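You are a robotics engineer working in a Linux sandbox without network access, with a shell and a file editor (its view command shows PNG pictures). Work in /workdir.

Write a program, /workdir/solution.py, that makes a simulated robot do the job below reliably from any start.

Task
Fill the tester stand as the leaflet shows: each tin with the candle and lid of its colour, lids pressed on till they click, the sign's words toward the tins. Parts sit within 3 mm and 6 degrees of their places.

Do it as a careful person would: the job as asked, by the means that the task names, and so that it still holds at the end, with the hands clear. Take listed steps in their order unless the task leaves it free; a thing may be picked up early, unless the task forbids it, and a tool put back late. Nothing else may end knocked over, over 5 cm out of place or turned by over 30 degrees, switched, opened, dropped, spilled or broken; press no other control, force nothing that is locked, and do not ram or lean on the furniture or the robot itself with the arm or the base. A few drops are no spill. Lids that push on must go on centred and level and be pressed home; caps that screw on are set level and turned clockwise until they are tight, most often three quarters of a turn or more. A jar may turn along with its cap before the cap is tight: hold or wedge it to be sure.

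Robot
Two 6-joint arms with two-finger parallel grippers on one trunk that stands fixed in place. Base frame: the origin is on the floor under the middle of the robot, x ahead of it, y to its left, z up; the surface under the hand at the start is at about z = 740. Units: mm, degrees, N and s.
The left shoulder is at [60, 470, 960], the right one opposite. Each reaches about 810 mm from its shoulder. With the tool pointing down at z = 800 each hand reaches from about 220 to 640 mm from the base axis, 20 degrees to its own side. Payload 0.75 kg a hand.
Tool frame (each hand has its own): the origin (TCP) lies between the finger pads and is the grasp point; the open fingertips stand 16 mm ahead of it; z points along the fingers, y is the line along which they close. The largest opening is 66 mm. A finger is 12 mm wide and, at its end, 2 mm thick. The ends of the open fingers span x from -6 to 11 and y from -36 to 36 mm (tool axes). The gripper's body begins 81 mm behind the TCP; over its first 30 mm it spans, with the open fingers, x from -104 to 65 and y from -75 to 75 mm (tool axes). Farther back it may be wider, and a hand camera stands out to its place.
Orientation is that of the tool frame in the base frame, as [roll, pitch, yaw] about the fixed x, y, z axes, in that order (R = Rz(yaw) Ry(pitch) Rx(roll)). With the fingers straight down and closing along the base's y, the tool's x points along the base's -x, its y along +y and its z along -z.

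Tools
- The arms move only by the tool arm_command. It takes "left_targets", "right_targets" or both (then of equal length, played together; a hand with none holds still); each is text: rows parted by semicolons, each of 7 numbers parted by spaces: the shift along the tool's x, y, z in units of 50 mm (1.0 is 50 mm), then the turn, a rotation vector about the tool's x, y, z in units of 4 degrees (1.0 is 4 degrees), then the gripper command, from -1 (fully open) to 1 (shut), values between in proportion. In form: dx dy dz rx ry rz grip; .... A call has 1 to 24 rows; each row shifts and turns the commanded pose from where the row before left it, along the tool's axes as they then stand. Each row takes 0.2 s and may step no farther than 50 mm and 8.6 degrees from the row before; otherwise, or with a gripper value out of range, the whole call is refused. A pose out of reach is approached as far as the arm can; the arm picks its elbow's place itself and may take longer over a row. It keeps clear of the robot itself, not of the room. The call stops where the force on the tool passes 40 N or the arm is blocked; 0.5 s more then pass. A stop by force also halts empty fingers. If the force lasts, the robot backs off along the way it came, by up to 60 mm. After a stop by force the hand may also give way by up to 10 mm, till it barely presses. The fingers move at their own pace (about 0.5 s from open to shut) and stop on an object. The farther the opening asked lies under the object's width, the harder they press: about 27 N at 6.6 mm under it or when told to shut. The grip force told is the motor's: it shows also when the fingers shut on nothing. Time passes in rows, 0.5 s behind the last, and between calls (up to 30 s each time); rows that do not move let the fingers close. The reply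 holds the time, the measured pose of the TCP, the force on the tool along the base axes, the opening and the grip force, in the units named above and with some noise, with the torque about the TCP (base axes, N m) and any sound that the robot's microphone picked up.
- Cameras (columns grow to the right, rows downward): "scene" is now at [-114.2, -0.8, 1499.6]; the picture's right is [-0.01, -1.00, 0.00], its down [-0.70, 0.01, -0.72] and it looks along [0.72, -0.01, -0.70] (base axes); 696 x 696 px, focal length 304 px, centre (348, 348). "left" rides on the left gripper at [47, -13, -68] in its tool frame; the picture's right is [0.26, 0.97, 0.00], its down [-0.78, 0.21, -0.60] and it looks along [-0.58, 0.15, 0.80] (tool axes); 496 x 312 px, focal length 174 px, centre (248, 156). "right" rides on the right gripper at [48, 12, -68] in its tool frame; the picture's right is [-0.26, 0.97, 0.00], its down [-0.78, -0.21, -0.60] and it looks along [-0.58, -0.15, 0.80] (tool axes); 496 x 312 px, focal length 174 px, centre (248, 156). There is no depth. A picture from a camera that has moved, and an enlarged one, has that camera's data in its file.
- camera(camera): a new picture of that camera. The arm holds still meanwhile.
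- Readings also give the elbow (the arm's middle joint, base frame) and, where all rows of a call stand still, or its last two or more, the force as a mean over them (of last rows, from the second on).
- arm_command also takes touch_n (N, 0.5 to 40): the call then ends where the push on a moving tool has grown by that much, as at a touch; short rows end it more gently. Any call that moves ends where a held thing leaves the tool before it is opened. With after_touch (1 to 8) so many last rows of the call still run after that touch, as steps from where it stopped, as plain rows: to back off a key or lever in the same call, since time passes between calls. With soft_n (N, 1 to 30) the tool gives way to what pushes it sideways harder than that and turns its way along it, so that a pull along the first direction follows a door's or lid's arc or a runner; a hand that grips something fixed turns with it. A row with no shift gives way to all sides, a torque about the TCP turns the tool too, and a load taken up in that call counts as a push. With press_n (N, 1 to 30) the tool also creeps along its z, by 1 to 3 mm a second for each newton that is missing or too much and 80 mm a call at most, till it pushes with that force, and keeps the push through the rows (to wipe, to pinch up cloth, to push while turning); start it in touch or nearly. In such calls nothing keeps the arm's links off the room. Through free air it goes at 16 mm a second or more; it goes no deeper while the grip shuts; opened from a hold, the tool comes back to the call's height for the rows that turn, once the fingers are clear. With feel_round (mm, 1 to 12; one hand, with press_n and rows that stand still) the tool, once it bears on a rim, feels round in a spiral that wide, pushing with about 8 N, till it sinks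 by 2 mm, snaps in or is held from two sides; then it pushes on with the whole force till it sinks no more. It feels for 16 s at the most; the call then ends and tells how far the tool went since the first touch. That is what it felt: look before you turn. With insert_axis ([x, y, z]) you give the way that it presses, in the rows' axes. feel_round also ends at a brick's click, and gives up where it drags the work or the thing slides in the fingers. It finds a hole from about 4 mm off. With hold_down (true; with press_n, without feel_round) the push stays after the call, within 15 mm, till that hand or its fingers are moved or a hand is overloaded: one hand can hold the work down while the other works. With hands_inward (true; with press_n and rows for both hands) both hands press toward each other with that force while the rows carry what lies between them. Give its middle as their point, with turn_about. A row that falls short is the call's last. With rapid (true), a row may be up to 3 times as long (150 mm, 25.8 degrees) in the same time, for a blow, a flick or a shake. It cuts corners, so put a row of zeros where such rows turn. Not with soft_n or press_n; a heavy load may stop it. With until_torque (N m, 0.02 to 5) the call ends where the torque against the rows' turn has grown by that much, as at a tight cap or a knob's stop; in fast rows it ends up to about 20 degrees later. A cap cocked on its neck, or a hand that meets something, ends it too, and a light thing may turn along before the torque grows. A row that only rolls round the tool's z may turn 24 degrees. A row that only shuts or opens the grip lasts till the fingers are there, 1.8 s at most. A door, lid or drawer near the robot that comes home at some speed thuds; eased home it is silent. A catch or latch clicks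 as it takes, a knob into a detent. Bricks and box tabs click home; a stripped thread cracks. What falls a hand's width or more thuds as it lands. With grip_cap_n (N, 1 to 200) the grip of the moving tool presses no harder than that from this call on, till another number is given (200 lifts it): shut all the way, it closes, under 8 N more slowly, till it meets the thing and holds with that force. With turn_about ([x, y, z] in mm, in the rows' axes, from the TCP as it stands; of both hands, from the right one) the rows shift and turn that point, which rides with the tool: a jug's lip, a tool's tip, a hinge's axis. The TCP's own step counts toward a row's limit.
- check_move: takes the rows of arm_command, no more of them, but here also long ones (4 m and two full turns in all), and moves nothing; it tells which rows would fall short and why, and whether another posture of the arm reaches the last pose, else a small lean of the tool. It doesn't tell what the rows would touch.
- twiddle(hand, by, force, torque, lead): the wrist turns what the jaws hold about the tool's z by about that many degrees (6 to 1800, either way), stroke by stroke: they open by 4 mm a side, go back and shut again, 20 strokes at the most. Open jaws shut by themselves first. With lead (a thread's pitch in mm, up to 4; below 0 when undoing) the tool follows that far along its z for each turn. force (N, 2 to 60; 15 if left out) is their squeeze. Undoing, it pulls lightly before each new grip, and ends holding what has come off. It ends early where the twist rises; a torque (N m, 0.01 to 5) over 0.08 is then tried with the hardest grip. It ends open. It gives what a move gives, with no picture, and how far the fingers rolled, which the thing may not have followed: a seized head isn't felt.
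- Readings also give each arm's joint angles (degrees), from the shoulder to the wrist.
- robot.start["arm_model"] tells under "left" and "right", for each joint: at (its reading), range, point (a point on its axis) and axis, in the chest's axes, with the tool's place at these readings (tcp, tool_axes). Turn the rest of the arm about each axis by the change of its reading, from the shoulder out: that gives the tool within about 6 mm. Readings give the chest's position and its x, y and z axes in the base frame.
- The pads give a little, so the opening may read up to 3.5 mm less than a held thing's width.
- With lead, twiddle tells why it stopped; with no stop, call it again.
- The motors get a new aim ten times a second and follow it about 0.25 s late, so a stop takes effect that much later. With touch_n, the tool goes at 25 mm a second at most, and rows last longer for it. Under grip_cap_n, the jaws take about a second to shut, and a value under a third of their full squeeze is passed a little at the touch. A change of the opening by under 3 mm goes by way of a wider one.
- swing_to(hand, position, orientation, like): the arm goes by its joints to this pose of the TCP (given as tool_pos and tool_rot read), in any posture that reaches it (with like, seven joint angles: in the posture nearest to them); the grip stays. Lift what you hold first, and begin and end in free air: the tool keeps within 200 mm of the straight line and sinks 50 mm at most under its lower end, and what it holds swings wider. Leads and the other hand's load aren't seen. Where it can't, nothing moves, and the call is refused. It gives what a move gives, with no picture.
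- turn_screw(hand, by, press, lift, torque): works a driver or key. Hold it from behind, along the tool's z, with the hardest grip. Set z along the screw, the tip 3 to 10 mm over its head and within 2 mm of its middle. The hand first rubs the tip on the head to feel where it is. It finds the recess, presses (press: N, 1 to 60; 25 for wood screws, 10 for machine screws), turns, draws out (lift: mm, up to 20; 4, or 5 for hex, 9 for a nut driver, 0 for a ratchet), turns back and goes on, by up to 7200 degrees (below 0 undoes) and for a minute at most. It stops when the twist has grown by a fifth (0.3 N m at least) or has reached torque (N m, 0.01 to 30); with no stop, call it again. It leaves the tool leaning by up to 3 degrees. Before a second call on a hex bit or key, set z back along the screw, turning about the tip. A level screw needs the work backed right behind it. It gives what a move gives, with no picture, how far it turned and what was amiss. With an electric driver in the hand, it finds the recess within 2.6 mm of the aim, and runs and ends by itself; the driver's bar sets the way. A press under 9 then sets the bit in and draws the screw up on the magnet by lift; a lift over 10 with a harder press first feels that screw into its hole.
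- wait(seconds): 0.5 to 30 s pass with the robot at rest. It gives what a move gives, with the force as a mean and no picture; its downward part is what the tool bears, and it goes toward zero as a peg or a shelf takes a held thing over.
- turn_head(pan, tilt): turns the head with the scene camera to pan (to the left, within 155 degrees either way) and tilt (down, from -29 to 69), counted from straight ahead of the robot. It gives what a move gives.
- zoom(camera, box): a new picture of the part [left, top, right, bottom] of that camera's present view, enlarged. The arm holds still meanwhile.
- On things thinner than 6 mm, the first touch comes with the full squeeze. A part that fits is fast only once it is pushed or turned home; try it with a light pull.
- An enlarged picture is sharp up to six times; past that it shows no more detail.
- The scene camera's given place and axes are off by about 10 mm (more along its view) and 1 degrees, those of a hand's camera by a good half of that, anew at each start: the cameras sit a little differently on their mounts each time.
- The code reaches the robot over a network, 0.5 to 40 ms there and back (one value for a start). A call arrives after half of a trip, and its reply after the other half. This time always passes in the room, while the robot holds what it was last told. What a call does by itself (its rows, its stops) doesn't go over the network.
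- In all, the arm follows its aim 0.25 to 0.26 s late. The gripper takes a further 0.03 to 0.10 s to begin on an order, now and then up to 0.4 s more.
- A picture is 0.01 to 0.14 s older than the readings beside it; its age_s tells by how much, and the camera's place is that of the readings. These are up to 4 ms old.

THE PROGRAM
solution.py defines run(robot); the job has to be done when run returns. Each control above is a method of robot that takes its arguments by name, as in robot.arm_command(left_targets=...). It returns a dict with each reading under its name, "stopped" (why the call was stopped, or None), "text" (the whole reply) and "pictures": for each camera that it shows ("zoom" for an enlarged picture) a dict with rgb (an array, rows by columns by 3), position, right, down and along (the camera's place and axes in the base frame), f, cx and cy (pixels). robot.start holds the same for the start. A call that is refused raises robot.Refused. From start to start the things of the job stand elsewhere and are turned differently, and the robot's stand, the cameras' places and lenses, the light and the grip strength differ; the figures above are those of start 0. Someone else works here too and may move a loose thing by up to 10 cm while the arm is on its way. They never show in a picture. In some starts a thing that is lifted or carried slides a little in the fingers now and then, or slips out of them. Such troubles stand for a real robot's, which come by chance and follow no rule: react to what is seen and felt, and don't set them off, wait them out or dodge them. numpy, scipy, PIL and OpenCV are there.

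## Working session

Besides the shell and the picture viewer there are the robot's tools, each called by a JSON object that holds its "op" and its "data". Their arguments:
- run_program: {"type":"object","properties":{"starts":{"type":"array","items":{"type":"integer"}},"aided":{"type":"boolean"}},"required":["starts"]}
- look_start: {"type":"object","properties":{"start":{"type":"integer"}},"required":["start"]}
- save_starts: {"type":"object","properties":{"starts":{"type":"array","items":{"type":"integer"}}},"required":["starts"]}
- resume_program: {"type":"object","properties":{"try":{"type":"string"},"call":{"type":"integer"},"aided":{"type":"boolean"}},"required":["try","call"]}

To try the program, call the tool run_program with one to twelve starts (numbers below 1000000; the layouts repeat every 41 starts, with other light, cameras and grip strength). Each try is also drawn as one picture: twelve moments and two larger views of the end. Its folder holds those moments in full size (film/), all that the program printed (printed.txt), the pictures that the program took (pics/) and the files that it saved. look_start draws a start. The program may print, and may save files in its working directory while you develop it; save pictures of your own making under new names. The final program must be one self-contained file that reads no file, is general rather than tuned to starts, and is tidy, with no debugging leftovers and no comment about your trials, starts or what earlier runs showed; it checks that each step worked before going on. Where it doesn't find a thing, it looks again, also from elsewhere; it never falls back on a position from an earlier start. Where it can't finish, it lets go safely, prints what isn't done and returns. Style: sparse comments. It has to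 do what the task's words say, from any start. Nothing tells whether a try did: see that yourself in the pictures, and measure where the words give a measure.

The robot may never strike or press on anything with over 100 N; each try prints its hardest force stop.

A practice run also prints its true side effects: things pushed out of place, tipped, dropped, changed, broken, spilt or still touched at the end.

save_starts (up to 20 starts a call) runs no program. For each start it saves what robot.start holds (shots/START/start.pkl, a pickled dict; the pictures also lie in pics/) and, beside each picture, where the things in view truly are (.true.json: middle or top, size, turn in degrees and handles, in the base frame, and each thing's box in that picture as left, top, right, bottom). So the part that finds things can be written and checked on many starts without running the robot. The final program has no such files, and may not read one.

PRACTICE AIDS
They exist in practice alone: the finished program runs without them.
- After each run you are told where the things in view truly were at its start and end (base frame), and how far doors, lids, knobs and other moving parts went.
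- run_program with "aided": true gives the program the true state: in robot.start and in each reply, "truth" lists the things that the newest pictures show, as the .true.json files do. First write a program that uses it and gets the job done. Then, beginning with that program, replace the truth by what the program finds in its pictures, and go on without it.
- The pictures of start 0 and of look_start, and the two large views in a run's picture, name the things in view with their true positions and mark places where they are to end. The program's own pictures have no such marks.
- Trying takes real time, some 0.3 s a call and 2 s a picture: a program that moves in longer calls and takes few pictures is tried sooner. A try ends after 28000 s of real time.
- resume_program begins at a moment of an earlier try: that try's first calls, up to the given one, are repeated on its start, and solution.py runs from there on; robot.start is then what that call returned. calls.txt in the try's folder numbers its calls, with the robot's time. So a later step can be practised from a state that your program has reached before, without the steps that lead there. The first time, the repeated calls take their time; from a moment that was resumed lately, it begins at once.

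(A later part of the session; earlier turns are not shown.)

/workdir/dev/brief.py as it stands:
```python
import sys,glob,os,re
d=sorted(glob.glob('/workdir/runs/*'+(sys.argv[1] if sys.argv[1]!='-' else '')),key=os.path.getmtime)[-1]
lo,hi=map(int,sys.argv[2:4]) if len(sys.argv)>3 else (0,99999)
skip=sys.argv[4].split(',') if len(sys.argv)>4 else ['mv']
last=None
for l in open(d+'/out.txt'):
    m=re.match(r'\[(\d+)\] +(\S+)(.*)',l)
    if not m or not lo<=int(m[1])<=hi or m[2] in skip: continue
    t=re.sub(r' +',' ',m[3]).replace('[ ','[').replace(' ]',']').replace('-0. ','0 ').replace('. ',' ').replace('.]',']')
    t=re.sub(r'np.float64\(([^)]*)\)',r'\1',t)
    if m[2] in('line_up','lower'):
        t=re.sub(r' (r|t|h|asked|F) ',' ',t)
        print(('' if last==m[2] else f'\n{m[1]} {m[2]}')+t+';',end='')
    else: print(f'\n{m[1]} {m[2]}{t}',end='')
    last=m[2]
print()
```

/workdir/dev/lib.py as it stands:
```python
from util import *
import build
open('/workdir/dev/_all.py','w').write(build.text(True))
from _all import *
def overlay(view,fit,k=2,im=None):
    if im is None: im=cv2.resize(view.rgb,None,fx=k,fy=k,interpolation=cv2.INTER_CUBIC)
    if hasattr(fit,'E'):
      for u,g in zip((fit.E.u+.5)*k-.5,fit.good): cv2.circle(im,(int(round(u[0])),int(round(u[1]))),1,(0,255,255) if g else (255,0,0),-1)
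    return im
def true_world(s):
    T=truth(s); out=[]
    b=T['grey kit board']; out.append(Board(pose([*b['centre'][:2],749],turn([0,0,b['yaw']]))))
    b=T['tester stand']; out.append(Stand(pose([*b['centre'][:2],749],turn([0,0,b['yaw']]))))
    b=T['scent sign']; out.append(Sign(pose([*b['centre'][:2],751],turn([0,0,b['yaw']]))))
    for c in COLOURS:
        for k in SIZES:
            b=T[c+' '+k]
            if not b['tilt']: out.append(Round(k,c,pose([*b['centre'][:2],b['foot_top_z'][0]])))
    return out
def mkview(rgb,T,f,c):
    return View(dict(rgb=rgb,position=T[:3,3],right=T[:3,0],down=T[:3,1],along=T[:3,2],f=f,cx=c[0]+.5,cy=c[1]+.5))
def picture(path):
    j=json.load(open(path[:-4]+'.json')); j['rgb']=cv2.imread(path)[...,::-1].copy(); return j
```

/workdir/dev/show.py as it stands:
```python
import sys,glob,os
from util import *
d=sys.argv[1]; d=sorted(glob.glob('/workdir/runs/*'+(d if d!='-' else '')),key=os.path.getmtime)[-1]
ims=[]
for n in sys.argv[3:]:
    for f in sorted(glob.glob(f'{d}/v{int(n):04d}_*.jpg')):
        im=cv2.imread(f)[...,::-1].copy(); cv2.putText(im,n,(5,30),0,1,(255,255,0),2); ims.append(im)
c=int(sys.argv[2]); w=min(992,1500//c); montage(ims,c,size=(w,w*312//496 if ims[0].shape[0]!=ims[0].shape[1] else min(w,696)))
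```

{"op": "run_program", "data": {"starts": [43,44,46,50,51,52,57,61,64,70]}}

```text
start 43: the program ran to its end; ended at 353 s after 309 calls; force stops 0; side effects: none; picture: runs/036_start43/film.png
truly, at the start (base frame, mm): tester stand middle [490.0, 30.0, 761.0], turned -90.0 degrees; pink tester tin middle [696.0, 297.0, 758.0], turned 65.0 degrees; pink tester candle middle [536.0, 406.0, 755.0], turned 156.0 degrees; purple tester tin middle [517.0, 293.0, 767.0], turned -105.0 degrees; purple tester candle middle [352.0, 132.0, 764.0], turned 178.0 degrees; green tester tin middle [590.0, 166.0, 767.0], turned -101.0 degrees; green tester candle middle [316.0, 322.0, 760.0], turned -132.0 degrees; scent sign middle [415.0, -138.0, 786.0], turned -90.0 degrees; pink tester lid middle [329.0, 41.0, 754.0], turned -131.0 degrees; purple tester lid middle [470.0, -150.0, 755.0], turned -5.0 degrees; green tester lid middle [336.0, -176.0, 755.0], turned 129.0 degrees; grey kit board middle [465.0, 30.0, 752.0], turned -90.0 degrees; tester stand leaflet middle [770.0, 22.0, 873.0], turned -79.0 degrees
truly, at the end (base frame, mm): tester stand middle [490.0, 30.0, 761.0], turned -90.0 degrees; pink tester tin middle [477.0, 98.0, 779.0], turned 15.0 degrees; purple tester tin middle [477.0, 31.0, 779.0], turned -103.0 degrees; green tester tin middle [477.0, -38.0, 779.0], turned -99.0 degrees; scent sign middle [526.0, 31.0, 794.0], turned -90.0 degrees; pink tester lid middle [477.0, 98.0, 793.0], turned -68.0 degrees; purple tester lid middle [477.0, 31.0, 793.0], turned -76.0 degrees; green tester lid middle [477.0, -38.0, 793.0], turned 175.0 degrees; brown shipping carton left bottom flap middle [340.0, -660.0, 749.0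], turned to 0.0 degrees (shut 90.0, open 0.0); brown shipping carton front bottom flap middle [336.0, -695.0, 742.0], turned to 0.0 degrees (shut 90.0, open 0.0); brown shipping carton left wall middle [430.0, -660.0, 749.0], turned to 2.0 degrees (shut 90.0, open 0.0); brown shipping carton middle [430.0, -695.0, 742.0], turned -90.0 degrees; purple t-shirt middle [515.0, 702.0, 773.0], its own corners (two of the hem, then the upper outer ends) [[489.0, 658.0, 775.0], [480.0, 681.0, 741.0], [522.0, 742.0, 741.0], [540.0, 585.0, 751.0]], the middle of its top edge [578.0, 695.0, 742.0], 18% lying open; brown shipping carton left top flap middle [520.0, -660.0, 749.0], turned to 0.0 degrees (shut 90.0, open 0.0); brown shipping carton front top flap middle [524.0, -695.0, 742.0], turned to 0.0 degrees (shut 90.0, open 0.0); brown shipping carton back bottom flap middle [336.0, -865.0, 752.0], turned to 0.0 degrees (shut 90.0, open 0.0)
truly, parts that move: brown shipping carton left bottom flap turns from 90 (shut) to 0 (open) degrees: 0 at the start, 0 to 0 on the way, 0 at the end; brown shipping carton front bottom flap turns from 90 (shut) to 0 (open) degrees: 0 at the start, 0 to 0 on the way, 0 at the end; brown shipping carton left wall turns from 90 (shut) to 0 (open) degrees: 2 at the start, 2 to 2 on the way, 2 at the end; brown shipping carton left top flap turns from 90 (shut) to 0 (open) degrees: 0 at the start, 0 to 0 on the way, 0 at the end; brown shipping carton front top flap turns from 90 (shut) to 0 (open) degrees: 0 at the start, 0 to 0 on the way, 0 at the end; brown shipping carton back bottom flap turns from 90 (shut) to 0 (open) degrees: 0 at the start, 0 to 0 on the way, 0 at the end

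start 44: the program ran to its end; ended at 473 s after 378 calls; force stops 0; side effects: none; picture: runs/036_start44/film.png
truly, at the start (base frame, mm): tester stand middle [540.0, -20.0, 761.0], turned -90.0 degrees; pink tester tin middle [417.0, 79.0, 767.0], turned -77.0 degrees; pink tester candle middle [334.0, 160.0, 755.0], turned 7.0 degrees; purple tester tin middle [633.0, -95.0, 767.0], turned 173.0 degrees; purple tester candle middle [610.0, 289.0, 764.0], turned -165.0 degrees; green tester tin middle [639.0, 194.0, 767.0], turned 148.0 degrees; green tester candle middle [502.0, 309.0, 760.0], turned -132.0 degrees; scent sign middle [465.0, -188.0, 786.0], turned -90.0 degrees; pink tester lid middle [448.0, -383.0, 746.0], turned -102.0 degrees; purple tester lid middle [435.0, -43.0, 755.0], turned 35.0 degrees; green tester lid middle [371.0, -157.0, 752.0], turned 75.0 degrees; grey kit board middle [515.0, -20.0, 752.0], turned -90.0 degrees
truly, at the end (base frame, mm): tester stand middle [541.0, -20.0, 761.0], turned -90.0 degrees; pink tester tin middle [528.0, 48.0, 779.0], turned -39.0 degrees; pink tester candle middle [529.0, 48.0, 779.0], turned 66.0 degrees; purple tester tin middle [528.0, -20.0, 779.0], turned 160.0 degrees; purple tester candle middle [528.0, -19.0, 779.0], turned -162.0 degrees; green tester tin middle [527.0, -88.0, 779.0], turned 132.0 degrees; green tester candle middle [527.0, -87.0, 779.0], turned 155.0 degrees; scent sign middle [577.0, -20.0, 794.0], turned -90.0 degrees; pink tester lid middle [528.0, 48.0, 793.0], turned -165.0 degrees; purple tester lid middle [528.0, -20.0, 793.0], turned 55.0 degrees; green tester lid middle [527.0, -88.0, 793.0], turned -16.0 degrees; brown shipping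 carton left bottom flap middle [390.0, -710.0, 749.0], turned to 0.0 degrees (shut 90.0, open 0.0); brown shipping carton front bottom flap middle [386.0, -745.0, 742.0], turned to 0.0 degrees (shut 90.0, open 0.0); brown shipping carton left wall middle [480.0, -710.0, 749.0], turned to 2.0 degrees (shut 90.0, open 0.0); purple t-shirt middle [565.0, 652.0, 773.0], its own corners (two of the hem, then the upper outer ends) [[539.0, 608.0, 775.0], [530.0, 631.0, 741.0], [572.0, 692.0, 741.0], [590.0, 535.0, 751.0]], the middle of its top edge [628.0, 645.0, 742.0], 18% lying open; brown shipping carton left top flap middle [570.0, -710.0, 749.0], turned to 0.0 degrees (shut 90.0, open 0.0)
truly, parts that move: brown shipping carton left bottom flap turns from 90 (shut) to 0 (open) degrees: 0 at the start, 0 to 0 on the way, 0 at the end; brown shipping carton front bottom flap turns from 90 (shut) to 0 (open) degrees: 0 at the start, 0 to 0 on the way, 0 at the end; brown shipping carton left wall turns from 90 (shut) to 0 (open) degrees: 2 at the start, 2 to 2 on the way, 2 at the end; brown shipping carton left top flap turns from 90 (shut) to 0 (open) degrees: 0 at the start, 0 to 0 on the way, 0 at the end
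Setback: the green tin is no longer where it was

start 46: the program ran to its end; ended at 337 s after 305 calls; force stops 0; side effects: none; picture: runs/036_start46/film.png
truly, at the start (base frame, mm): tester stand middle [490.0, -20.0, 761.0], turned -90.0 degrees; pink tester tin middle [585.0, 229.0, 767.0], turned 81.0 degrees; pink tester candle middle [499.0, 193.0, 764.0], turned 52.0 degrees; purple tester tin middle [371.0, 163.0, 767.0], turned 121.0 degrees; purple tester candle middle [663.0, 367.0, 755.0], turned 90.0 degrees; green tester tin middle [389.0, -22.0, 767.0], turned 149.0 degrees; green tester candle middle [510.0, -183.0, 764.0], turned 162.0 degrees; scent sign middle [415.0, -188.0, 786.0], turned -90.0 degrees; pink tester lid middle [296.0, -60.0, 746.0], turned -90.0 degrees; purple tester lid middle [586.0, -142.0, 755.0], turned 81.0 degrees; green tester lid middle [613.0, -319.0, 751.0], turned -152.0 degrees; grey kit board middle [465.0, -20.0, 752.0], turned -90.0 degrees
truly, at the end (base frame, mm): tester stand middle [490.0, -20.0, 761.0], turned -90.0 degrees; pink tester tin middle [477.0, 47.0, 779.0], turned 73.0 degrees; purple tester tin middle [477.0, -21.0, 779.0], turned 165.0 degrees; purple tester candle middle [477.0, -21.0, 779.0], turned 50.0 degrees; green tester tin middle [477.0, -88.0, 779.0], turned 140.0 degrees; green tester candle middle [477.0, -89.0, 779.0], turned 171.0 degrees; scent sign middle [526.0, -20.0, 794.0], turned -90.0 degrees; pink tester lid middle [477.0, 47.0, 793.0], turned -93.0 degrees; purple tester lid middle [477.0, -21.0, 793.0], turned 96.0 degrees; green tester lid middle [477.0, -88.0, 793.0], turned -114.0 degrees; brown shipping carton left bottom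 flap middle [340.0, -710.0, 749.0], turned to 0.0 degrees (shut 90.0, open 0.0); brown shipping carton front bottom flap middle [336.0, -745.0, 742.0], turned to 0.0 degrees (shut 90.0, open 0.0); brown shipping carton left wall middle [430.0, -710.0, 749.0], turned to 2.0 degrees (shut 90.0, open 0.0); purple t-shirt middle [515.0, 652.0, 773.0], its own corners (two of the hem, then the upper outer ends) [[489.0, 608.0, 775.0], [480.0, 631.0, 741.0], [522.0, 692.0, 741.0], [540.0, 535.0, 751.0]], the middle of its top edge [578.0, 645.0, 742.0], 18% lying open; brown shipping carton left top flap middle [520.0, -710.0, 749.0], turned to 0.0 degrees (shut 90.0, open 0.0); brown shipping carton front top flap middle [524.0, -745.0, 742.0], turned to 0.0 degrees (shut 90.0, open 0.0)
truly, parts that move: brown shipping carton left bottom flap turns from 90 (shut) to 0 (open) degrees: 0 at the start, 0 to 0 on the way, 0 at the end; brown shipping carton front bottom flap turns from 90 (shut) to 0 (open) degrees: 0 at the start, 0 to 0 on the way, 0 at the end; brown shipping carton left wall turns from 90 (shut) to 0 (open) degrees: 2 at the start, 2 to 2 on the way, 2 at the end; brown shipping carton left top flap turns from 90 (shut) to 0 (open) degrees: 0 at the start, 0 to 0 on the way, 0 at the end; brown shipping carton front top flap turns from 90 (shut) to 0 (open) degrees: 0 at the start, 0 to 0 on the way, 0 at the end

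start 50: the program ran to its end; ended at 365 s after 312 calls; force stops 0; side effects: none; picture: runs/036_start50/film.png
truly, at the start (base frame, mm): tester stand middle [418.0, 83.0, 761.0], turned 88.0 degrees; pink tester tin middle [608.0, 11.0, 764.0], turned 1.0 degrees; pink tester candle middle [334.0, 329.0, 762.0], turned -169.0 degrees; purple tester tin middle [560.0, 140.0, 767.0], turned -167.0 degrees; purple tester candle middle [541.0, 420.0, 760.0], turned -32.0 degrees; green tester tin middle [482.0, 309.0, 767.0], turned 53.0 degrees; green tester candle middle [576.0, 298.0, 764.0], turned -3.0 degrees; scent sign middle [413.0, -75.0, 786.0], turned -91.0 degrees; pink tester lid middle [553.0, -295.0, 746.0], turned 5.0 degrees; purple tester lid middle [527.0, -129.0, 755.0], turned -78.0 degrees; green tester lid middle [385.0, -162.0, 755.0], turned -37.0 degrees; grey kit board middle [467.0, 92.0, 752.0], turned -91.0 degrees; tester stand leaflet middle [758.0, 8.0, 873.0], turned -88.0 degrees
truly, at the end (base frame, mm): tester stand middle [418.0, 84.0, 761.0], turned 89.0 degrees; pink tester tin middle [431.0, 16.0, 779.0], turned 38.0 degrees; purple tester tin middle [433.0, 84.0, 779.0], turned 180.0 degrees; green tester tin middle [435.0, 153.0, 779.0], turned 37.0 degrees; scent sign middle [383.0, 85.0, 794.0], turned 88.0 degrees; pink tester lid middle [431.0, 16.0, 793.0], turned 38.0 degrees; purple tester lid middle [433.0, 84.0, 793.0], turned -95.0 degrees; green tester lid middle [435.0, 153.0, 793.0], turned -130.0 degrees; brown shipping carton left bottom flap middle [340.0, -660.0, 749.0], turned to 0.0 degrees (shut 90.0, open 0.0); brown shipping carton front bottom flap middle [336.0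, -695.0, 742.0], turned to 0.0 degrees (shut 90.0, open 0.0); brown shipping carton left wall middle [430.0, -660.0, 749.0], turned to 2.0 degrees (shut 90.0, open 0.0); brown shipping carton middle [430.0, -695.0, 742.0], turned -90.0 degrees; purple t-shirt middle [515.0, 702.0, 773.0], its own corners (two of the hem, then the upper outer ends) [[489.0, 658.0, 775.0], [480.0, 681.0, 741.0], [522.0, 742.0, 741.0], [540.0, 585.0, 751.0]], the middle of its top edge [578.0, 695.0, 742.0], 18% lying open; brown shipping carton left top flap middle [520.0, -660.0, 749.0], turned to 0.0 degrees (shut 90.0, open 0.0); brown shipping carton front top flap middle [524.0, -695.0, 742.0], turned to 0.0 degrees (shut 90.0, open 0.0); brown shipping carton back bottom flap middle [336.0, -865.0, 752.0], turned to 0.0 degrees (shut 90.0, open 0.0)
truly, parts that move: brown shipping carton left bottom flap turns from 90 (shut) to 0 (open) degrees: 0 at the start, 0 to 0 on the way, 0 at the end; brown shipping carton front bottom flap turns from 90 (shut) to 0 (open) degrees: 0 at the start, 0 to 0 on the way, 0 at the end; brown shipping carton left wall turns from 90 (shut) to 0 (open) degrees: 2 at the start, 2 to 2 on the way, 2 at the end; brown shipping carton left top flap turns from 90 (shut) to 0 (open) degrees: 0 at the start, 0 to 0 on the way, 0 at the end; brown shipping carton front top flap turns from 90 (shut) to 0 (open) degrees: 0 at the start, 0 to 0 on the way, 0 at the end; brown shipping carton back bottom flap turns from 90 (shut) to 0 (open) degrees: 0 at the start, 0 to 0 on the way, 0 at the end

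start 51: the program ran to its end; ended at 424 s after 358 calls; force stops 0; side effects: none; picture: runs/036_start51/film.png
truly, at the start (base frame, mm): tester stand middle [537.0, 2.0, 761.0], turned -90.0 degrees; pink tester tin middle [505.0, 298.0, 767.0], turned 5.0 degrees; pink tester candle middle [398.0, 145.0, 764.0], turned -72.0 degrees; purple tester tin middle [578.0, 328.0, 764.0], turned -12.0 degrees; purple tester candle middle [481.0, 152.0, 764.0], turned -105.0 degrees; green tester tin middle [721.0, 254.0, 758.0], turned -110.0 degrees; green tester candle middle [398.0, 242.0, 764.0], turned -169.0 degrees; scent sign middle [463.0, -166.0, 786.0], turned -90.0 degrees; pink tester lid middle [442.0, 10.0, 755.0], turned 3.0 degrees; purple tester lid middle [377.0, -86.0, 754.0], turned -147.0 degrees; green tester lid middle [561.0, -314.0, 754.0], turned 75.0 degrees; grey kit board middle [512.0, 2.0, 752.0], turned -90.0 degrees
truly, at the end (base frame, mm): tester stand middle [537.0, 2.0, 761.0], turned -90.0 degrees; pink tester tin middle [524.0, 70.0, 779.0], turned -27.0 degrees; purple tester tin middle [524.0, 1.0, 779.0], turned -102.0 degrees; green tester tin middle [524.0, -67.0, 779.0], turned -141.0 degrees; green tester candle middle [523.0, -67.0, 779.0], turned 112.0 degrees; scent sign middle [572.0, 2.0, 794.0], turned -90.0 degrees; pink tester lid middle [524.0, 70.0, 793.0], turned 13.0 degrees; purple tester lid middle [524.0, 1.0, 793.0], turned -73.0 degrees; green tester lid middle [524.0, -67.0, 793.0], turned 159.0 degrees; brown shipping carton left bottom flap middle [390.0, -710.0, 749.0], turned to 0.0 degrees (shut 90.0, open 0.0); brown shipping carton front bottom flap middle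 [386.0, -745.0, 742.0], turned to 0.0 degrees (shut 90.0, open 0.0); brown shipping carton left wall middle [480.0, -710.0, 749.0], turned to 2.0 degrees (shut 90.0, open 0.0); purple t-shirt middle [565.0, 652.0, 773.0], its own corners (two of the hem, then the upper outer ends) [[539.0, 608.0, 775.0], [530.0, 631.0, 741.0], [572.0, 692.0, 741.0], [589.0, 535.0, 751.0]], the middle of its top edge [628.0, 646.0, 742.0], 18% lying open; brown shipping carton left top flap middle [570.0, -710.0, 749.0], turned to 0.0 degrees (shut 90.0, open 0.0); brown shipping carton front top flap middle [574.0, -745.0, 742.0], turned to 0.0 degrees (shut 90.0, open 0.0); brown shipping carton back bottom flap middle [387.0, -915.0, 752.0], turned to 0.0 degrees (shut 90.0, open 0.0)
truly, parts that move: brown shipping carton left bottom flap turns from 90 (shut) to 0 (open) degrees: 0 at the start, 0 to 0 on the way, 0 at the end; brown shipping carton front bottom flap turns from 90 (shut) to 0 (open) degrees: 0 at the start, 0 to 0 on the way, 0 at the end; brown shipping carton left wall turns from 90 (shut) to 0 (open) degrees: 2 at the start, 2 to 2 on the way, 2 at the end; brown shipping carton left top flap turns from 90 (shut) to 0 (open) degrees: 0 at the start, 0 to 0 on the way, 0 at the end; brown shipping carton front top flap turns from 90 (shut) to 0 (open) degrees: 0 at the start, 0 to 0 on the way, 0 at the end; brown shipping carton back bottom flap turns from 90 (shut) to 0 (open) degrees: 0 at the start, 0 to 0 on the way, 0 at the end
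Setback: the green candle is no longer where it was

start 52: the program ran to its end; ended at 476 s after 369 calls; force stops 0; side effects: none; picture: runs/036_start52/film.png
truly, at the start (base frame, mm): tester stand middle [417.0, -55.0, 760.0], turned -3.0 degrees; pink tester tin middle [602.0, 2.0, 767.0], turned -102.0 degrees; pink tester candle middle [469.0, 264.0, 760.0], turned 57.0 degrees; purple tester tin middle [343.0, 241.0, 758.0], turned 160.0 degrees; purple tester candle middle [531.0, 131.0, 764.0], turned 27.0 degrees; green tester tin middle [640.0, 257.0, 763.0], turned -148.0 degrees; green tester candle middle [344.0, 67.0, 755.0], turned -33.0 degrees; scent sign middle [465.0, -238.0, 786.0], turned -90.0 degrees; pink tester lid middle [504.0, -480.0, 746.0], turned -144.0 degrees; purple tester lid middle [630.0, -221.0, 755.0], turned 72.0 degrees; green tester lid middle [632.0, -127.0, 755.0], turned -2.0 degrees; grey kit board middle [515.0, -70.0, 752.0], turned -90.0 degrees
truly, at the end (base frame, mm): tester stand middle [419.0, -55.0, 760.0], turned -2.0 degrees; pink tester tin middle [350.0, -67.0, 776.0], turned -85.0 degrees; pink tester candle middle [350.0, -66.0, 777.0], turned -48.0 degrees; purple tester tin middle [418.0, -68.0, 778.0], turned 84.0 degrees; purple tester candle middle [417.0, -69.0, 778.0], turned -22.0 degrees; green tester tin middle [486.0, -71.0, 779.0], turned 146.0 degrees; scent sign middle [420.0, -19.0, 793.0], turned -2.0 degrees; pink tester lid middle [350.0, -67.0, 791.0], turned -65.0 degrees; purple tester lid middle [418.0, -68.0, 792.0], turned 98.0 degrees; green tester lid middle [486.0, -71.0, 793.0], turned -14.0 degrees; brown shipping carton left bottom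 flap middle [390.0, -760.0, 749.0], turned to 0.0 degrees (shut 90.0, open 0.0); purple t-shirt middle [565.0, 602.0, 773.0], its own corners (two of the hem, then the upper outer ends) [[539.0, 558.0, 775.0], [530.0, 581.0, 741.0], [572.0, 642.0, 741.0], [589.0, 485.0, 751.0]], the middle of its top edge [628.0, 596.0, 742.0], 18% lying open; brown shipping carton front bottom flap middle [386.0, -795.0, 742.0], turned to 0.0 degrees (shut 90.0, open 0.0); brown shipping carton left wall middle [480.0, -760.0, 749.0], turned to 2.0 degrees (shut 90.0, open 0.0); brown shipping carton middle [480.0, -795.0, 742.0], turned -90.0 degrees; brown shipping carton left top flap middle [570.0, -760.0, 749.0], turned to 0.0 degrees (shut 90.0, open 0.0)
truly, parts that move: brown shipping carton left bottom flap turns from 90 (shut) to 0 (open) degrees: 0 at the start, 0 to 0 on the way, 0 at the end; brown shipping carton front bottom flap turns from 90 (shut) to 0 (open) degrees: 0 at the start, 0 to 0 on the way, 0 at the end; brown shipping carton left wall turns from 90 (shut) to 0 (open) degrees: 2 at the start, 2 to 2 on the way, 2 at the end; brown shipping carton left top flap turns from 90 (shut) to 0 (open) degrees: 0 at the start, 0 to 0 on the way, 0 at the end
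Setback: the stand is no longer where it was

start 57: the program ran to its end; ended at 425 s after 354 calls; force stops 0; side effects: none; picture: runs/036_start57/film.png
truly, at the start (base frame, mm): tester stand middle [546.0, 60.0, 761.0], turned -81.0 degrees; pink tester tin middle [567.0, 234.0, 767.0], turned -93.0 degrees; pink tester candle middle [335.0, 131.0, 763.0], turned 95.0 degrees; purple tester tin middle [570.0, 459.0, 758.0], turned 6.0 degrees; purple tester candle middle [415.0, 162.0, 764.0], turned 10.0 degrees; green tester tin middle [408.0, 300.0, 767.0], turned -98.0 degrees; green tester candle middle [428.0, 69.0, 764.0], turned 41.0 degrees; scent sign middle [411.0, -95.0, 786.0], turned -93.0 degrees; pink tester lid middle [481.0, -178.0, 755.0], turned 60.0 degrees; purple tester lid middle [317.0, 40.0, 752.0], turned -99.0 degrees; green tester lid middle [315.0, -118.0, 752.0], turned 61.0 degrees; grey kit board middle [468.0, 71.0, 752.0], turned -93.0 degrees; tester stand leaflet middle [762.0, 126.0, 873.0], turned -87.0 degrees
truly, at the end (base frame, mm): tester stand middle [546.0, 60.0, 761.0], turned -81.0 degrees; pink tester tin middle [521.0, 125.0, 779.0], turned -104.0 degrees; purple tester tin middle [533.0, 58.0, 779.0], turned 3.0 degrees; green tester tin middle [543.0, -9.0, 779.0], turned 147.0 degrees; scent sign middle [581.0, 66.0, 794.0], turned -81.0 degrees; pink tester lid middle [521.0, 125.0, 793.0], turned 84.0 degrees; purple tester lid middle [533.0, 58.0, 793.0], turned -10.0 degrees; green tester lid middle [543.0, -9.0, 793.0], turned -17.0 degrees; brown shipping carton left bottom flap middle [340.0, -610.0, 749.0], turned to 0.0 degrees (shut 90.0, open 0.0); brown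 shipping carton front bottom flap middle [336.0, -645.0, 742.0], turned to 0.0 degrees (shut 90.0, open 0.0); brown shipping carton left wall middle [430.0, -610.0, 749.0], turned to 2.0 degrees (shut 90.0, open 0.0); brown shipping carton middle [430.0, -645.0, 742.0], turned -90.0 degrees; brown shipping carton back bottom flap middle [336.0, -815.0, 752.0], turned to 0.0 degrees (shut 90.0, open 0.0); brown shipping carton left top flap middle [520.0, -610.0, 749.0], turned to 0.0 degrees (shut 90.0, open 0.0); brown shipping carton front top flap middle [524.0, -645.0, 742.0], turned to 0.0 degrees (shut 90.0, open 0.0); purple t-shirt middle [515.0, 752.0, 773.0], its own corners (two of the hem, then the upper outer ends) [[489.0, 708.0, 775.0], [480.0, 731.0, 741.0], [522.0, 792.0, 741.0], [539.0, 635.0, 751.0]], the middle of its top edge [578.0, 746.0, 742.0], 18% lying open
truly, parts that move: brown shipping carton left bottom flap turns from 90 (shut) to 0 (open) degrees: 0 at the start, 0 to 0 on the way, 0 at the end; brown shipping carton front bottom flap turns from 90 (shut) to 0 (open) degrees: 0 at the start, 0 to 0 on the way, 0 at the end; brown shipping carton left wall turns from 90 (shut) to 0 (open) degrees: 2 at the start, 2 to 2 on the way, 2 at the end; brown shipping carton back bottom flap turns from 90 (shut) to 0 (open) degrees: 0 at the start, 0 to 0 on the way, 0 at the end; brown shipping carton left top flap turns from 90 (shut) to 0 (open) degrees: 0 at the start, 0 to 0 on the way, 0 at the end; brown shipping carton front top flap turns from 90 (shut) to 0 (open) degrees: 0 at the start, 0 to 0 on the way, 0 at the end
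Setback: the green lid is no longer where it was

start 61: the program ran to its end; ended at 717 s after 517 calls; force stops 0; side effects: none; picture: runs/036_start61/film.png
truly, at the start (base frame, mm): tester stand middle [550.0, -8.0, 761.0], turned 21.0 degrees; pink tester tin middle [657.0, 158.0, 764.0], turned 179.0 degrees; pink tester candle middle [625.0, 287.0, 764.0], turned 33.0 degrees; purple tester tin middle [361.0, 218.0, 763.0], turned 131.0 degrees; purple tester candle middle [495.0, 456.0, 755.0], turned -120.0 degrees; green tester tin middle [525.0, 263.0, 767.0], turned 103.0 degrees; green tester candle middle [336.0, 59.0, 755.0], turned -175.0 degrees; scent sign middle [465.0, -138.0, 786.0], turned -90.0 degrees; pink tester lid middle [469.0, -211.0, 755.0], turned -178.0 degrees; purple tester lid middle [536.0, 132.0, 755.0], turned -140.0 degrees; green tester lid middle [516.0, -366.0, 746.0], turned -150.0 degrees; grey kit board middle [515.0, 30.0, 752.0], turned -90.0 degrees
truly, at the end (base frame, mm): tester stand middle [557.0, -7.0, 761.0], turned 25.0 degrees; pink tester tin middle [502.0, -48.0, 779.0], turned 121.0 degrees; purple tester tin middle [563.0, -20.0, 779.0], turned 133.0 degrees; green tester tin middle [625.0, 9.0, 779.0], turned 124.0 degrees; scent sign middle [543.0, 26.0, 794.0], turned 25.0 degrees; pink tester lid middle [502.0, -48.0, 793.0], turned -178.0 degrees; purple tester lid middle [563.0, -20.0, 793.0], turned -147.0 degrees; green tester lid middle [625.0, 9.0, 793.0], turned 34.0 degrees; brown shipping carton left bottom flap middle [390.0, -660.0, 749.0], turned to 0.0 degrees (shut 90.0, open 0.0); brown shipping carton front bottom flap middle [386.0, -695.0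, 742.0], turned to 0.0 degrees (shut 90.0, open 0.0); brown shipping carton left wall middle [480.0, -660.0, 749.0], turned to 2.0 degrees (shut 90.0, open 0.0); purple t-shirt middle [565.0, 702.0, 773.0], its own corners (two of the hem, then the upper outer ends) [[539.0, 658.0, 775.0], [530.0, 681.0, 741.0], [572.0, 742.0, 741.0], [590.0, 585.0, 751.0]], the middle of its top edge [628.0, 695.0, 742.0], 18% lying open; brown shipping carton back bottom flap middle [386.0, -865.0, 752.0], turned to 0.0 degrees (shut 90.0, open 0.0); brown shipping carton left top flap middle [570.0, -660.0, 749.0], turned to 0.0 degrees (shut 90.0, open 0.0); brown shipping carton front top flap middle [574.0, -695.0, 742.0], turned to 0.0 degrees (shut 90.0, open 0.0); brown shipping carton back wall middle [480.0, -865.0, 752.0], turned to 178.0 degrees (shut 90.0, open 0.0)
truly, parts that move: brown shipping carton left bottom flap turns from 90 (shut) to 0 (open) degrees: 0 at the start, 0 to 0 on the way, 0 at the end; brown shipping carton front bottom flap turns from 90 (shut) to 0 (open) degrees: 0 at the start, 0 to 0 on the way, 0 at the end; brown shipping carton left wall turns from 90 (shut) to 0 (open) degrees: 2 at the start, 2 to 2 on the way, 2 at the end; brown shipping carton back bottom flap turns from 90 (shut) to 0 (open) degrees: 0 at the start, 0 to 0 on the way, 0 at the end; brown shipping carton left top flap turns from 90 (shut) to 0 (open) degrees: 0 at the start, 0 to 0 on the way, 0 at the end; brown shipping carton front top flap turns from 90 (shut) to 0 (open) degrees: 0 at the start, 0 to 0 on the way, 0 at the end; brown shipping carton back wall turns from 90 (shut) to 0 (open) degrees: 178 at the start, 178 to 178 on the way, 178 at the end
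Setback: no hand can take the green tin to its place

start 64: the program ran to its end; ended at 440 s after 370 calls; force stops 0; side effects: none; picture: runs/036_start64/film.png
truly, at the start (base frame, mm): tester stand middle [371.0, -150.0, 758.0], turned -105.0 degrees; pink tester tin middle [610.0, -34.0, 767.0], turned 16.0 degrees; pink tester candle middle [347.0, 272.0, 755.0], turned 125.0 degrees; purple tester tin middle [610.0, 61.0, 767.0], turned -144.0 degrees; purple tester candle middle [407.0, 354.0, 761.0], turned 76.0 degrees; green tester tin middle [609.0, 174.0, 767.0], turned 69.0 degrees; green tester candle middle [724.0, 316.0, 755.0], turned -118.0 degrees; scent sign middle [465.0, -138.0, 786.0], turned -90.0 degrees; pink tester lid middle [579.0, -269.0, 755.0], turned -152.0 degrees; purple tester lid middle [516.0, -131.0, 755.0], turned 178.0 degrees; green tester lid middle [412.0, 30.0, 755.0], turned -69.0 degrees; grey kit board middle [515.0, 30.0, 752.0], turned -90.0 degrees
truly, at the end (base frame, mm): tester stand middle [370.0, -149.0, 758.0], turned -104.0 degrees; pink tester tin middle [371.0, -79.0, 776.0], turned -79.0 degrees; purple tester tin middle [354.0, -145.0, 775.0], turned 164.0 degrees; green tester tin middle [338.0, -211.0, 773.0], turned 117.0 degrees; green tester candle middle [337.0, -210.0, 774.0], turned -152.0 degrees; scent sign middle [400.0, -157.0, 795.0], turned -104.0 degrees; pink tester lid middle [370.0, -79.0, 790.0], turned -122.0 degrees; purple tester lid middle [353.0, -144.0, 789.0], turned -146.0 degrees; green tester lid middle [336.0, -210.0, 788.0], turned -21.0 degrees; brown shipping carton left bottom flap middle [390.0, -660.0, 749.0], turned to 0.0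 degrees (shut 90.0, open 0.0); brown shipping carton front bottom flap middle [386.0, -695.0, 742.0], turned to 0.0 degrees (shut 90.0, open 0.0); brown shipping carton left wall middle [480.0, -660.0, 749.0], turned to 2.0 degrees (shut 90.0, open 0.0); brown shipping carton middle [480.0, -695.0, 742.0], turned -90.0 degrees; purple t-shirt middle [565.0, 702.0, 773.0], its own corners (two of the hem, then the upper outer ends) [[539.0, 658.0, 775.0], [530.0, 681.0, 741.0], [572.0, 742.0, 741.0], [590.0, 585.0, 751.0]], the middle of its top edge [628.0, 695.0, 742.0], 18% lying open; brown shipping carton back bottom flap middle [386.0, -865.0, 752.0], turned to 0.0 degrees (shut 90.0, open 0.0); brown shipping carton left top flap middle [570.0, -660.0, 749.0], turned to 0.0 degrees (shut 90.0, open 0.0)
truly, parts that move: brown shipping carton left bottom flap turns from 90 (shut) to 0 (open) degrees: 0 at the start, 0 to 0 on the way, 0 at the end; brown shipping carton front bottom flap turns from 90 (shut) to 0 (open) degrees: 0 at the start, 0 to 0 on the way, 0 at the end; brown shipping carton left wall turns from 90 (shut) to 0 (open) degrees: 2 at the start, 2 to 2 on the way, 2 at the end; brown shipping carton back bottom flap turns from 90 (shut) to 0 (open) degrees: 0 at the start, 0 to 0 on the way, 0 at the end; brown shipping carton left top flap turns from 90 (shut) to 0 (open) degrees: 0 at the start, 0 to 0 on the way, 0 at the end

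start 70: the program ran to its end; ended at 378 s after 313 calls; force stops 0; side effects: none; picture: runs/036_start70/film.png
truly, at the start (base frame, mm): tester stand middle [481.0, 60.0, 761.0], turned -1.0 degrees; pink tester tin middle [316.0, 166.0, 763.0], turned -4.0 degrees; pink tester candle middle [383.0, 310.0, 760.0], turned 142.0 degrees; purple tester tin middle [467.0, 297.0, 766.0], turned 102.0 degrees; purple tester candle middle [485.0, 165.0, 764.0], turned 21.0 degrees; green tester tin middle [352.0, -64.0, 767.0], turned -20.0 degrees; green tester candle middle [320.0, 81.0, 761.0], turned -75.0 degrees; scent sign middle [415.0, -188.0, 786.0], turned -90.0 degrees; pink tester lid middle [420.0, -388.0, 746.0], turned 132.0 degrees; purple tester lid middle [328.0, -188.0, 753.0], turned -86.0 degrees; green tester lid middle [412.0, -278.0, 755.0], turned -145.0 degrees; grey kit board middle [465.0, -20.0, 752.0], turned -90.0 degrees; tester stand leaflet middle [729.0, -16.0, 873.0], turned -85.0 degrees
truly, at the end (base frame, mm): tester stand middle [477.0, 59.0, 761.0], turned -2.0 degrees; pink tester tin middle [409.0, 47.0, 779.0], turned 31.0 degrees; purple tester tin middle [476.0, 44.0, 779.0], turned 8.0 degrees; purple tester candle middle [475.0, 45.0, 779.0], turned 8.0 degrees; green tester tin middle [544.0, 43.0, 779.0], turned 1.0 degrees; green tester candle middle [545.0, 44.0, 779.0], turned 23.0 degrees; scent sign middle [478.0, 95.0, 794.0], turned -1.0 degrees; pink tester lid middle [409.0, 47.0, 793.0], turned 104.0 degrees; purple tester lid middle [476.0, 44.0, 793.0], turned -20.0 degrees; green tester lid middle [544.0, 43.0, 793.0], turned 113.0 degrees; brown shipping carton left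 bottom flap middle [340.0, -710.0, 749.0], turned to 0.0 degrees (shut 90.0, open 0.0); brown shipping carton front bottom flap middle [336.0, -745.0, 742.0], turned to 0.0 degrees (shut 90.0, open 0.0); brown shipping carton left wall middle [430.0, -710.0, 749.0], turned to 2.0 degrees (shut 90.0, open 0.0); purple t-shirt middle [515.0, 652.0, 773.0], its own corners (two of the hem, then the upper outer ends) [[489.0, 608.0, 775.0], [480.0, 631.0, 741.0], [522.0, 692.0, 741.0], [539.0, 535.0, 751.0]], the middle of its top edge [578.0, 646.0, 742.0], 18% lying open; brown shipping carton middle [430.0, -745.0, 742.0], turned -90.0 degrees; brown shipping carton left top flap middle [520.0, -710.0, 749.0], turned to 0.0 degrees (shut 90.0, open 0.0)
truly, parts that move: brown shipping carton left bottom flap turns from 90 (shut) to 0 (open) degrees: 0 at the start, 0 to 0 on the way, 0 at the end; brown shipping carton front bottom flap turns from 90 (shut) to 0 (open) degrees: 0 at the start, 0 to 0 on the way, 0 at the end; brown shipping carton left wall turns from 90 (shut) to 0 (open) degrees: 2 at the start, 2 to 2 on the way, 2 at the end; brown shipping carton left top flap turns from 90 (shut) to 0 (open) degrees: 0 at the start, 0 to 0 on the way, 0 at the end
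```

```bash
cd /workdir/dev; python3 st.py 036 40; for d in ../runs/036*; do echo -n "$(grep -c "heard.*snap" $d/out.txt)/$(grep -c "heard.*thud" $d/out.txt) "; done
```

```text
036_start43 308 calls; like [0.57, 0.57, 0.57] | 25 look ['0', '0.0']
036_start44 377 calls; like [0.55, 0.55, 0.55] | 42 CHECK pink tin True [ 0.6 -1.4 0.9]; 95 relay green tin; 114 inspect green tin 0.1; 114 SETBACK the green tin is no longer where it was; 118 found green tin 0.77 [469. 149. 767.] 0; 214 relay green candle; 270 held[4.3 -0.2 8.1 0.7 4.2 -0]0.85; 272 held[-1.3 0 0.1 -0.1 -7.5 0]0.94; 331 held[2 -0.1 5.5 0.1 2 -0]0.94; 370 felt 2.0 3.2 h-1.2
036_start46 304 calls; like [0.6, 0.62, 0.62] | 147 look ['0', '0.0']
036_start50 311 calls; like [0.63, 0.63, 0.63] | 308 inspect sign 0.53; 308 CHECK sign True [2.9 0.1 0. ]
036_start51 357 calls; like [0.57, 0.57, 0.57] | 82 look ['0', '0.0']; 165 relay green candle; 188 inspect green candle 0.11; 188 SETBACK the green candle is no longer where it was; 192 found green candle 0.86 [459. 152. 761.] 0; 203 relay green candle; 354 CHECK sign True [ 2.3 -2. 3.1]
036_start52 368 calls; like [0.41, 0.63, 0.63] | 24 look ['24', '0.11']; 30 look ['120', '0.47']; 36 look ['30', '0.16']; 42 look ['130', '0.53']; 48 look ['51', '0.27']; 54 look ['132', '0.54']; 60 look ['66', '0.34']; 66 look ['126', '0.53']; 66 inspect pink tin 0.54; 72 look ['106', '0.53']; 87 SETBACK the stand is no longer where it was; 260 look ['0', '0.0']; 347 held[1 0.1 1.6 0.4 -0.1 0.1]0.39
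036_start57 353 calls; like [0.56, 0.56, 0.57] | 206 relay pink lid; 280 look ['89', '0.47']; 286 look ['53', '0.39']; 286 inspect green lid 0.24; 286 SETBACK the green lid is no longer where it was; 290 found green lid 0.98 [293. -31. 746.] 0; 347 felt 3.8 -3.4 h-1.0
036_start61 516 calls; like [0.0, 0.0, 0.0] | 54 relay purple tin; 98 SETBACK no hand can take the green tin to its place; 102 SCOUT green tin; 105 inspect green tin 0.05; 105 CHECK green tin False [ 0. -0. 0.]; 107 TUMBLED green tin 0.85 [529. 263. 767.] 0; 120 relay green tin; 166 felt 4.0 1.9 h4.9; 182 felt 6.2 1.6 h7.5; 185 held[-1 0.2 -1 -0 -2.8 -0.5]0.88; 193 felt -0.1 -1.2 h3.5; 339 relay purple lid; 396 relay green lid; 456 relay sign; 468 felt 0.1 -1.0 h0.6
036_start64 369 calls; like [0.55, 0.55, 0.55] | 93 relay green tin; 209 look ['0', '0.0']; 209 relay green candle; 288 look ['71', '0.46']; 367 inspect sign 0.48
036_start70 312 calls; like [0.5, 0.62, 0.62] | 72 felt -0.9 -4.3 h-0.4; 276 felt 2.8 -0.2 h-0.4
3/0 3/0 3/0 3/0 3/0 3/0 3/0 3/0 3/0 3/0 
```

```bash
cd /workdir/dev; grep -E "PICK" ../runs/036_start61/out.txt | tr '\n' ' '; python3 brief.py 036_start61 152 198 mv,like,survey,face,'!!' | cut -c1-250; grep -E "^\[(15[5-9]|16[0-3])\].*mv" ../runs/036_start61/out.txt | sed 's/  */ /g' | cut -c1-200 | head -4; cat t13.py; python3 show.py 036_start52 2 24 30 36 84
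```

```text
[12] PICK pink tin left 55 [41] PICK purple tin left 0 [72] PICK purple tin right 30 [107] PICK green tin left 10 [133] PICK green tin right 50 [199] PICK pink candle left 35 [224] PICK purple candle left 40 [228] PICK purple candle left 40 [231] PICK purple candle left 40 [271] PICK green candle left 50 [301] PICK pink lid right 17 [328] PICK purple lid left 10 [353] PICK purple lid right 35 [384] PICK green lid right 24 [411] PICK green lid left 45 [443] PICK sign right 10 [471] PICK sign right 40 
153 held [0 0 0.1 0 0.2 -0.1] [0.78, 0.85, 0.81]
153 look r [-0.2 0 0.5 0 -0.1 -0.1] 302 0.94 stand [-0.5 -0.1 0 0 0 -0.1] 82 0.99
153 askew [-0.17 -0.09 -0.13]
153 line_up -0.1 -0.7 7.6; -0.1 -0.4 4.9; -0.5 -0.6 -2.0;
156 lower -0.4 -0.3 9.6 9.5 1.1; -0.1 -0.1 6.7 6.0 3.0; 0.5 0.1 6.6 2.5 2.5; 1.1 0.4 6.3 -1.0 6.9; 2.1 0.4 6.4 2.9 -0.6; 2.5 0.6 6.3 -0.6 2.5; 3.1 0.7 6.4 -4.1 4.1;
166 felt [4 1.87 -0] 4.900608256050788
166 lowered 4.9 
169 held [-0.2 0.1 -0.3 0 -0.5 -0.2] [0.83, 0.88, 0.84]
169 look r [0.9 1.1 0.2 0 -0.1 -0] 309 0.93 stand [2 2.4 0 0 0 0.8] 83 0.97
169 askew [-0.41 0.08 -0.97]
169 line_up -1.0 -3.9 8.9; -1.2 -1.1 4.0; -1.7 -0.0 -1.7; -1.4 -0.0 -2.5; 0.3 -0.3 -4.5;
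174 lower 0.2 0.4 8.9 7.0 0.9; 0.2 0.4 8.7 3.5 3.3; 0.5 0.6 8.6 4.8 2.5; 0.9 0.8 9.0 1.3 1.1; 2.7 0.2 9.0 -2.2 4.8;
182 felt [6.24 1.55 0] 7.481602993229185
182 lowered 7.5 
185 held [-1 0.2 -1 0 -2.8 -0.5] [0.41, 0.88, 0.84]
185 look r [0 0.1 -0.4 0 0.1 0] 309 0.9 stand [2.5 1.3 0 0 0 1] 84 0.9
185 askew [-2.68 1.49 -1.26]
185 line_up -7.9 -1.4 5.8; -2.8 -0.2 1.2; 0.6 -0.2 0.2;
188 lower 0.8 0.2 11.0 11.7 1.3; 1.5 1.0 11.8 7.5 0.1; 2.2 -0.3 9.8 4.0 1.8;
193 felt [-0.07 -1.16 0] 3.494144727374735
193 lowered 3.5 
196 look r [0.7 0.4 0.8 -0.1 0 0.2] 474 0.92 stand [2 -1.5 0 0 0 1.1] 92 0.97
196 inspect green tin [0.3 0.2 -0.1 0 0 0] [0.72, 0.61] z 760.9 tilt 0.0
196 CHECK green tin True [0.3 -0.1 0]
[155] mv r [622. 3.3 797.1] err [0. 0. 0. 0. 0. 0.] F [-1. -1. 2.] gap 50.4 ...... lag [ 0.03 -0.41 -0.2 0.53 -0.28 -0.4 ] q [ 36. 64. -44. 30. 26. 142.]
[156] mv r [622. 3.5 793.7] err [0. 0. 0. 0. 0. 0.] F [-7. -4. 4.] gap 50.4 ...... lag [-0.1 -0.19 -0.55 0.52 -0.2 -0.58] q [ 36. 65. -44. 31. 26. 142.]
[157] mv r [622. 3.8 790.8] err [0. 0. 0. 0. 0. 0.] F [-4. -4. 5.] gap 50.4 ...... lag [ 0.04 -0.2 -0.29 0.48 -0.28 -0.6 ] q [ 36. 65. -44. 31. 25. 141.]
[158] mv r [622.4 4.2 790.7] err [0. 0. 0. 0. 0. 0.] F [-3. -3. 5.] gap 50.4 ...... lag [ 0.02 0.22 -0.82 0.14 0.06 -0.55] q [ 36. 65. -44. 31. 25. 141.]
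from lib import *
import time,sys
class R: start=pickle.load(open('/workdir/shots/3/start.pkl','rb'))
def true_kit(s):
    K=Kit.__new__(Kit); W=true_world(s); TR=truth(s); K.board,K.stand,K.sign=W[:3]
    K.rounds={}
    for k in SIZES:
        for c in COLOURS:
            b=TR[c+' '+k]; p=Round(k,c,pose(b['centre'])); H=list(resting_poses(p,K.board)); p.T=H[-1 if b['tilt']>3 else 0][0]; K.rounds[k,c]=p
    K.parts=[*K.rounds.values(),K.sign]
    for p in K.parts: p.state=LOOSE
    K.holder=Block(K.sign.T, box_solid([-36, -12, -2], [36, 12, 14])); K.leaflet=None
    return K
if __name__=='__main__':
  H=[Hand(R,'left'),Hand(R,'right')]
  for s in map(int,sys.argv[1:]) if sys.argv[1:] else range(31):
    K=true_kit(s); out=[]; t0=time.time()
    for p in K.parts:
        goal,entry=K.place_of(p); o=''
        try:
            for i in range(3):
                P=Planner(K,H,p); h,a,b,place=P.first_leg(); place=goal if place is None else place; p.T=place
                o+=h.side[0].upper()+'%d'%round(angle(a[:3,2],-EZ))+('w' if p.kind=='sign' and width_across(p,a)>20 else '')+('(%.0f)'%P.total if i==0 else '')
                if place is goal: break
        except TypeError: o='FAIL'; p.T=goal
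        K.mark(p,SEATED,goal); out.append(o)
    print(s,' '.join(out),'%.0fs'%(time.time()-t0))
```

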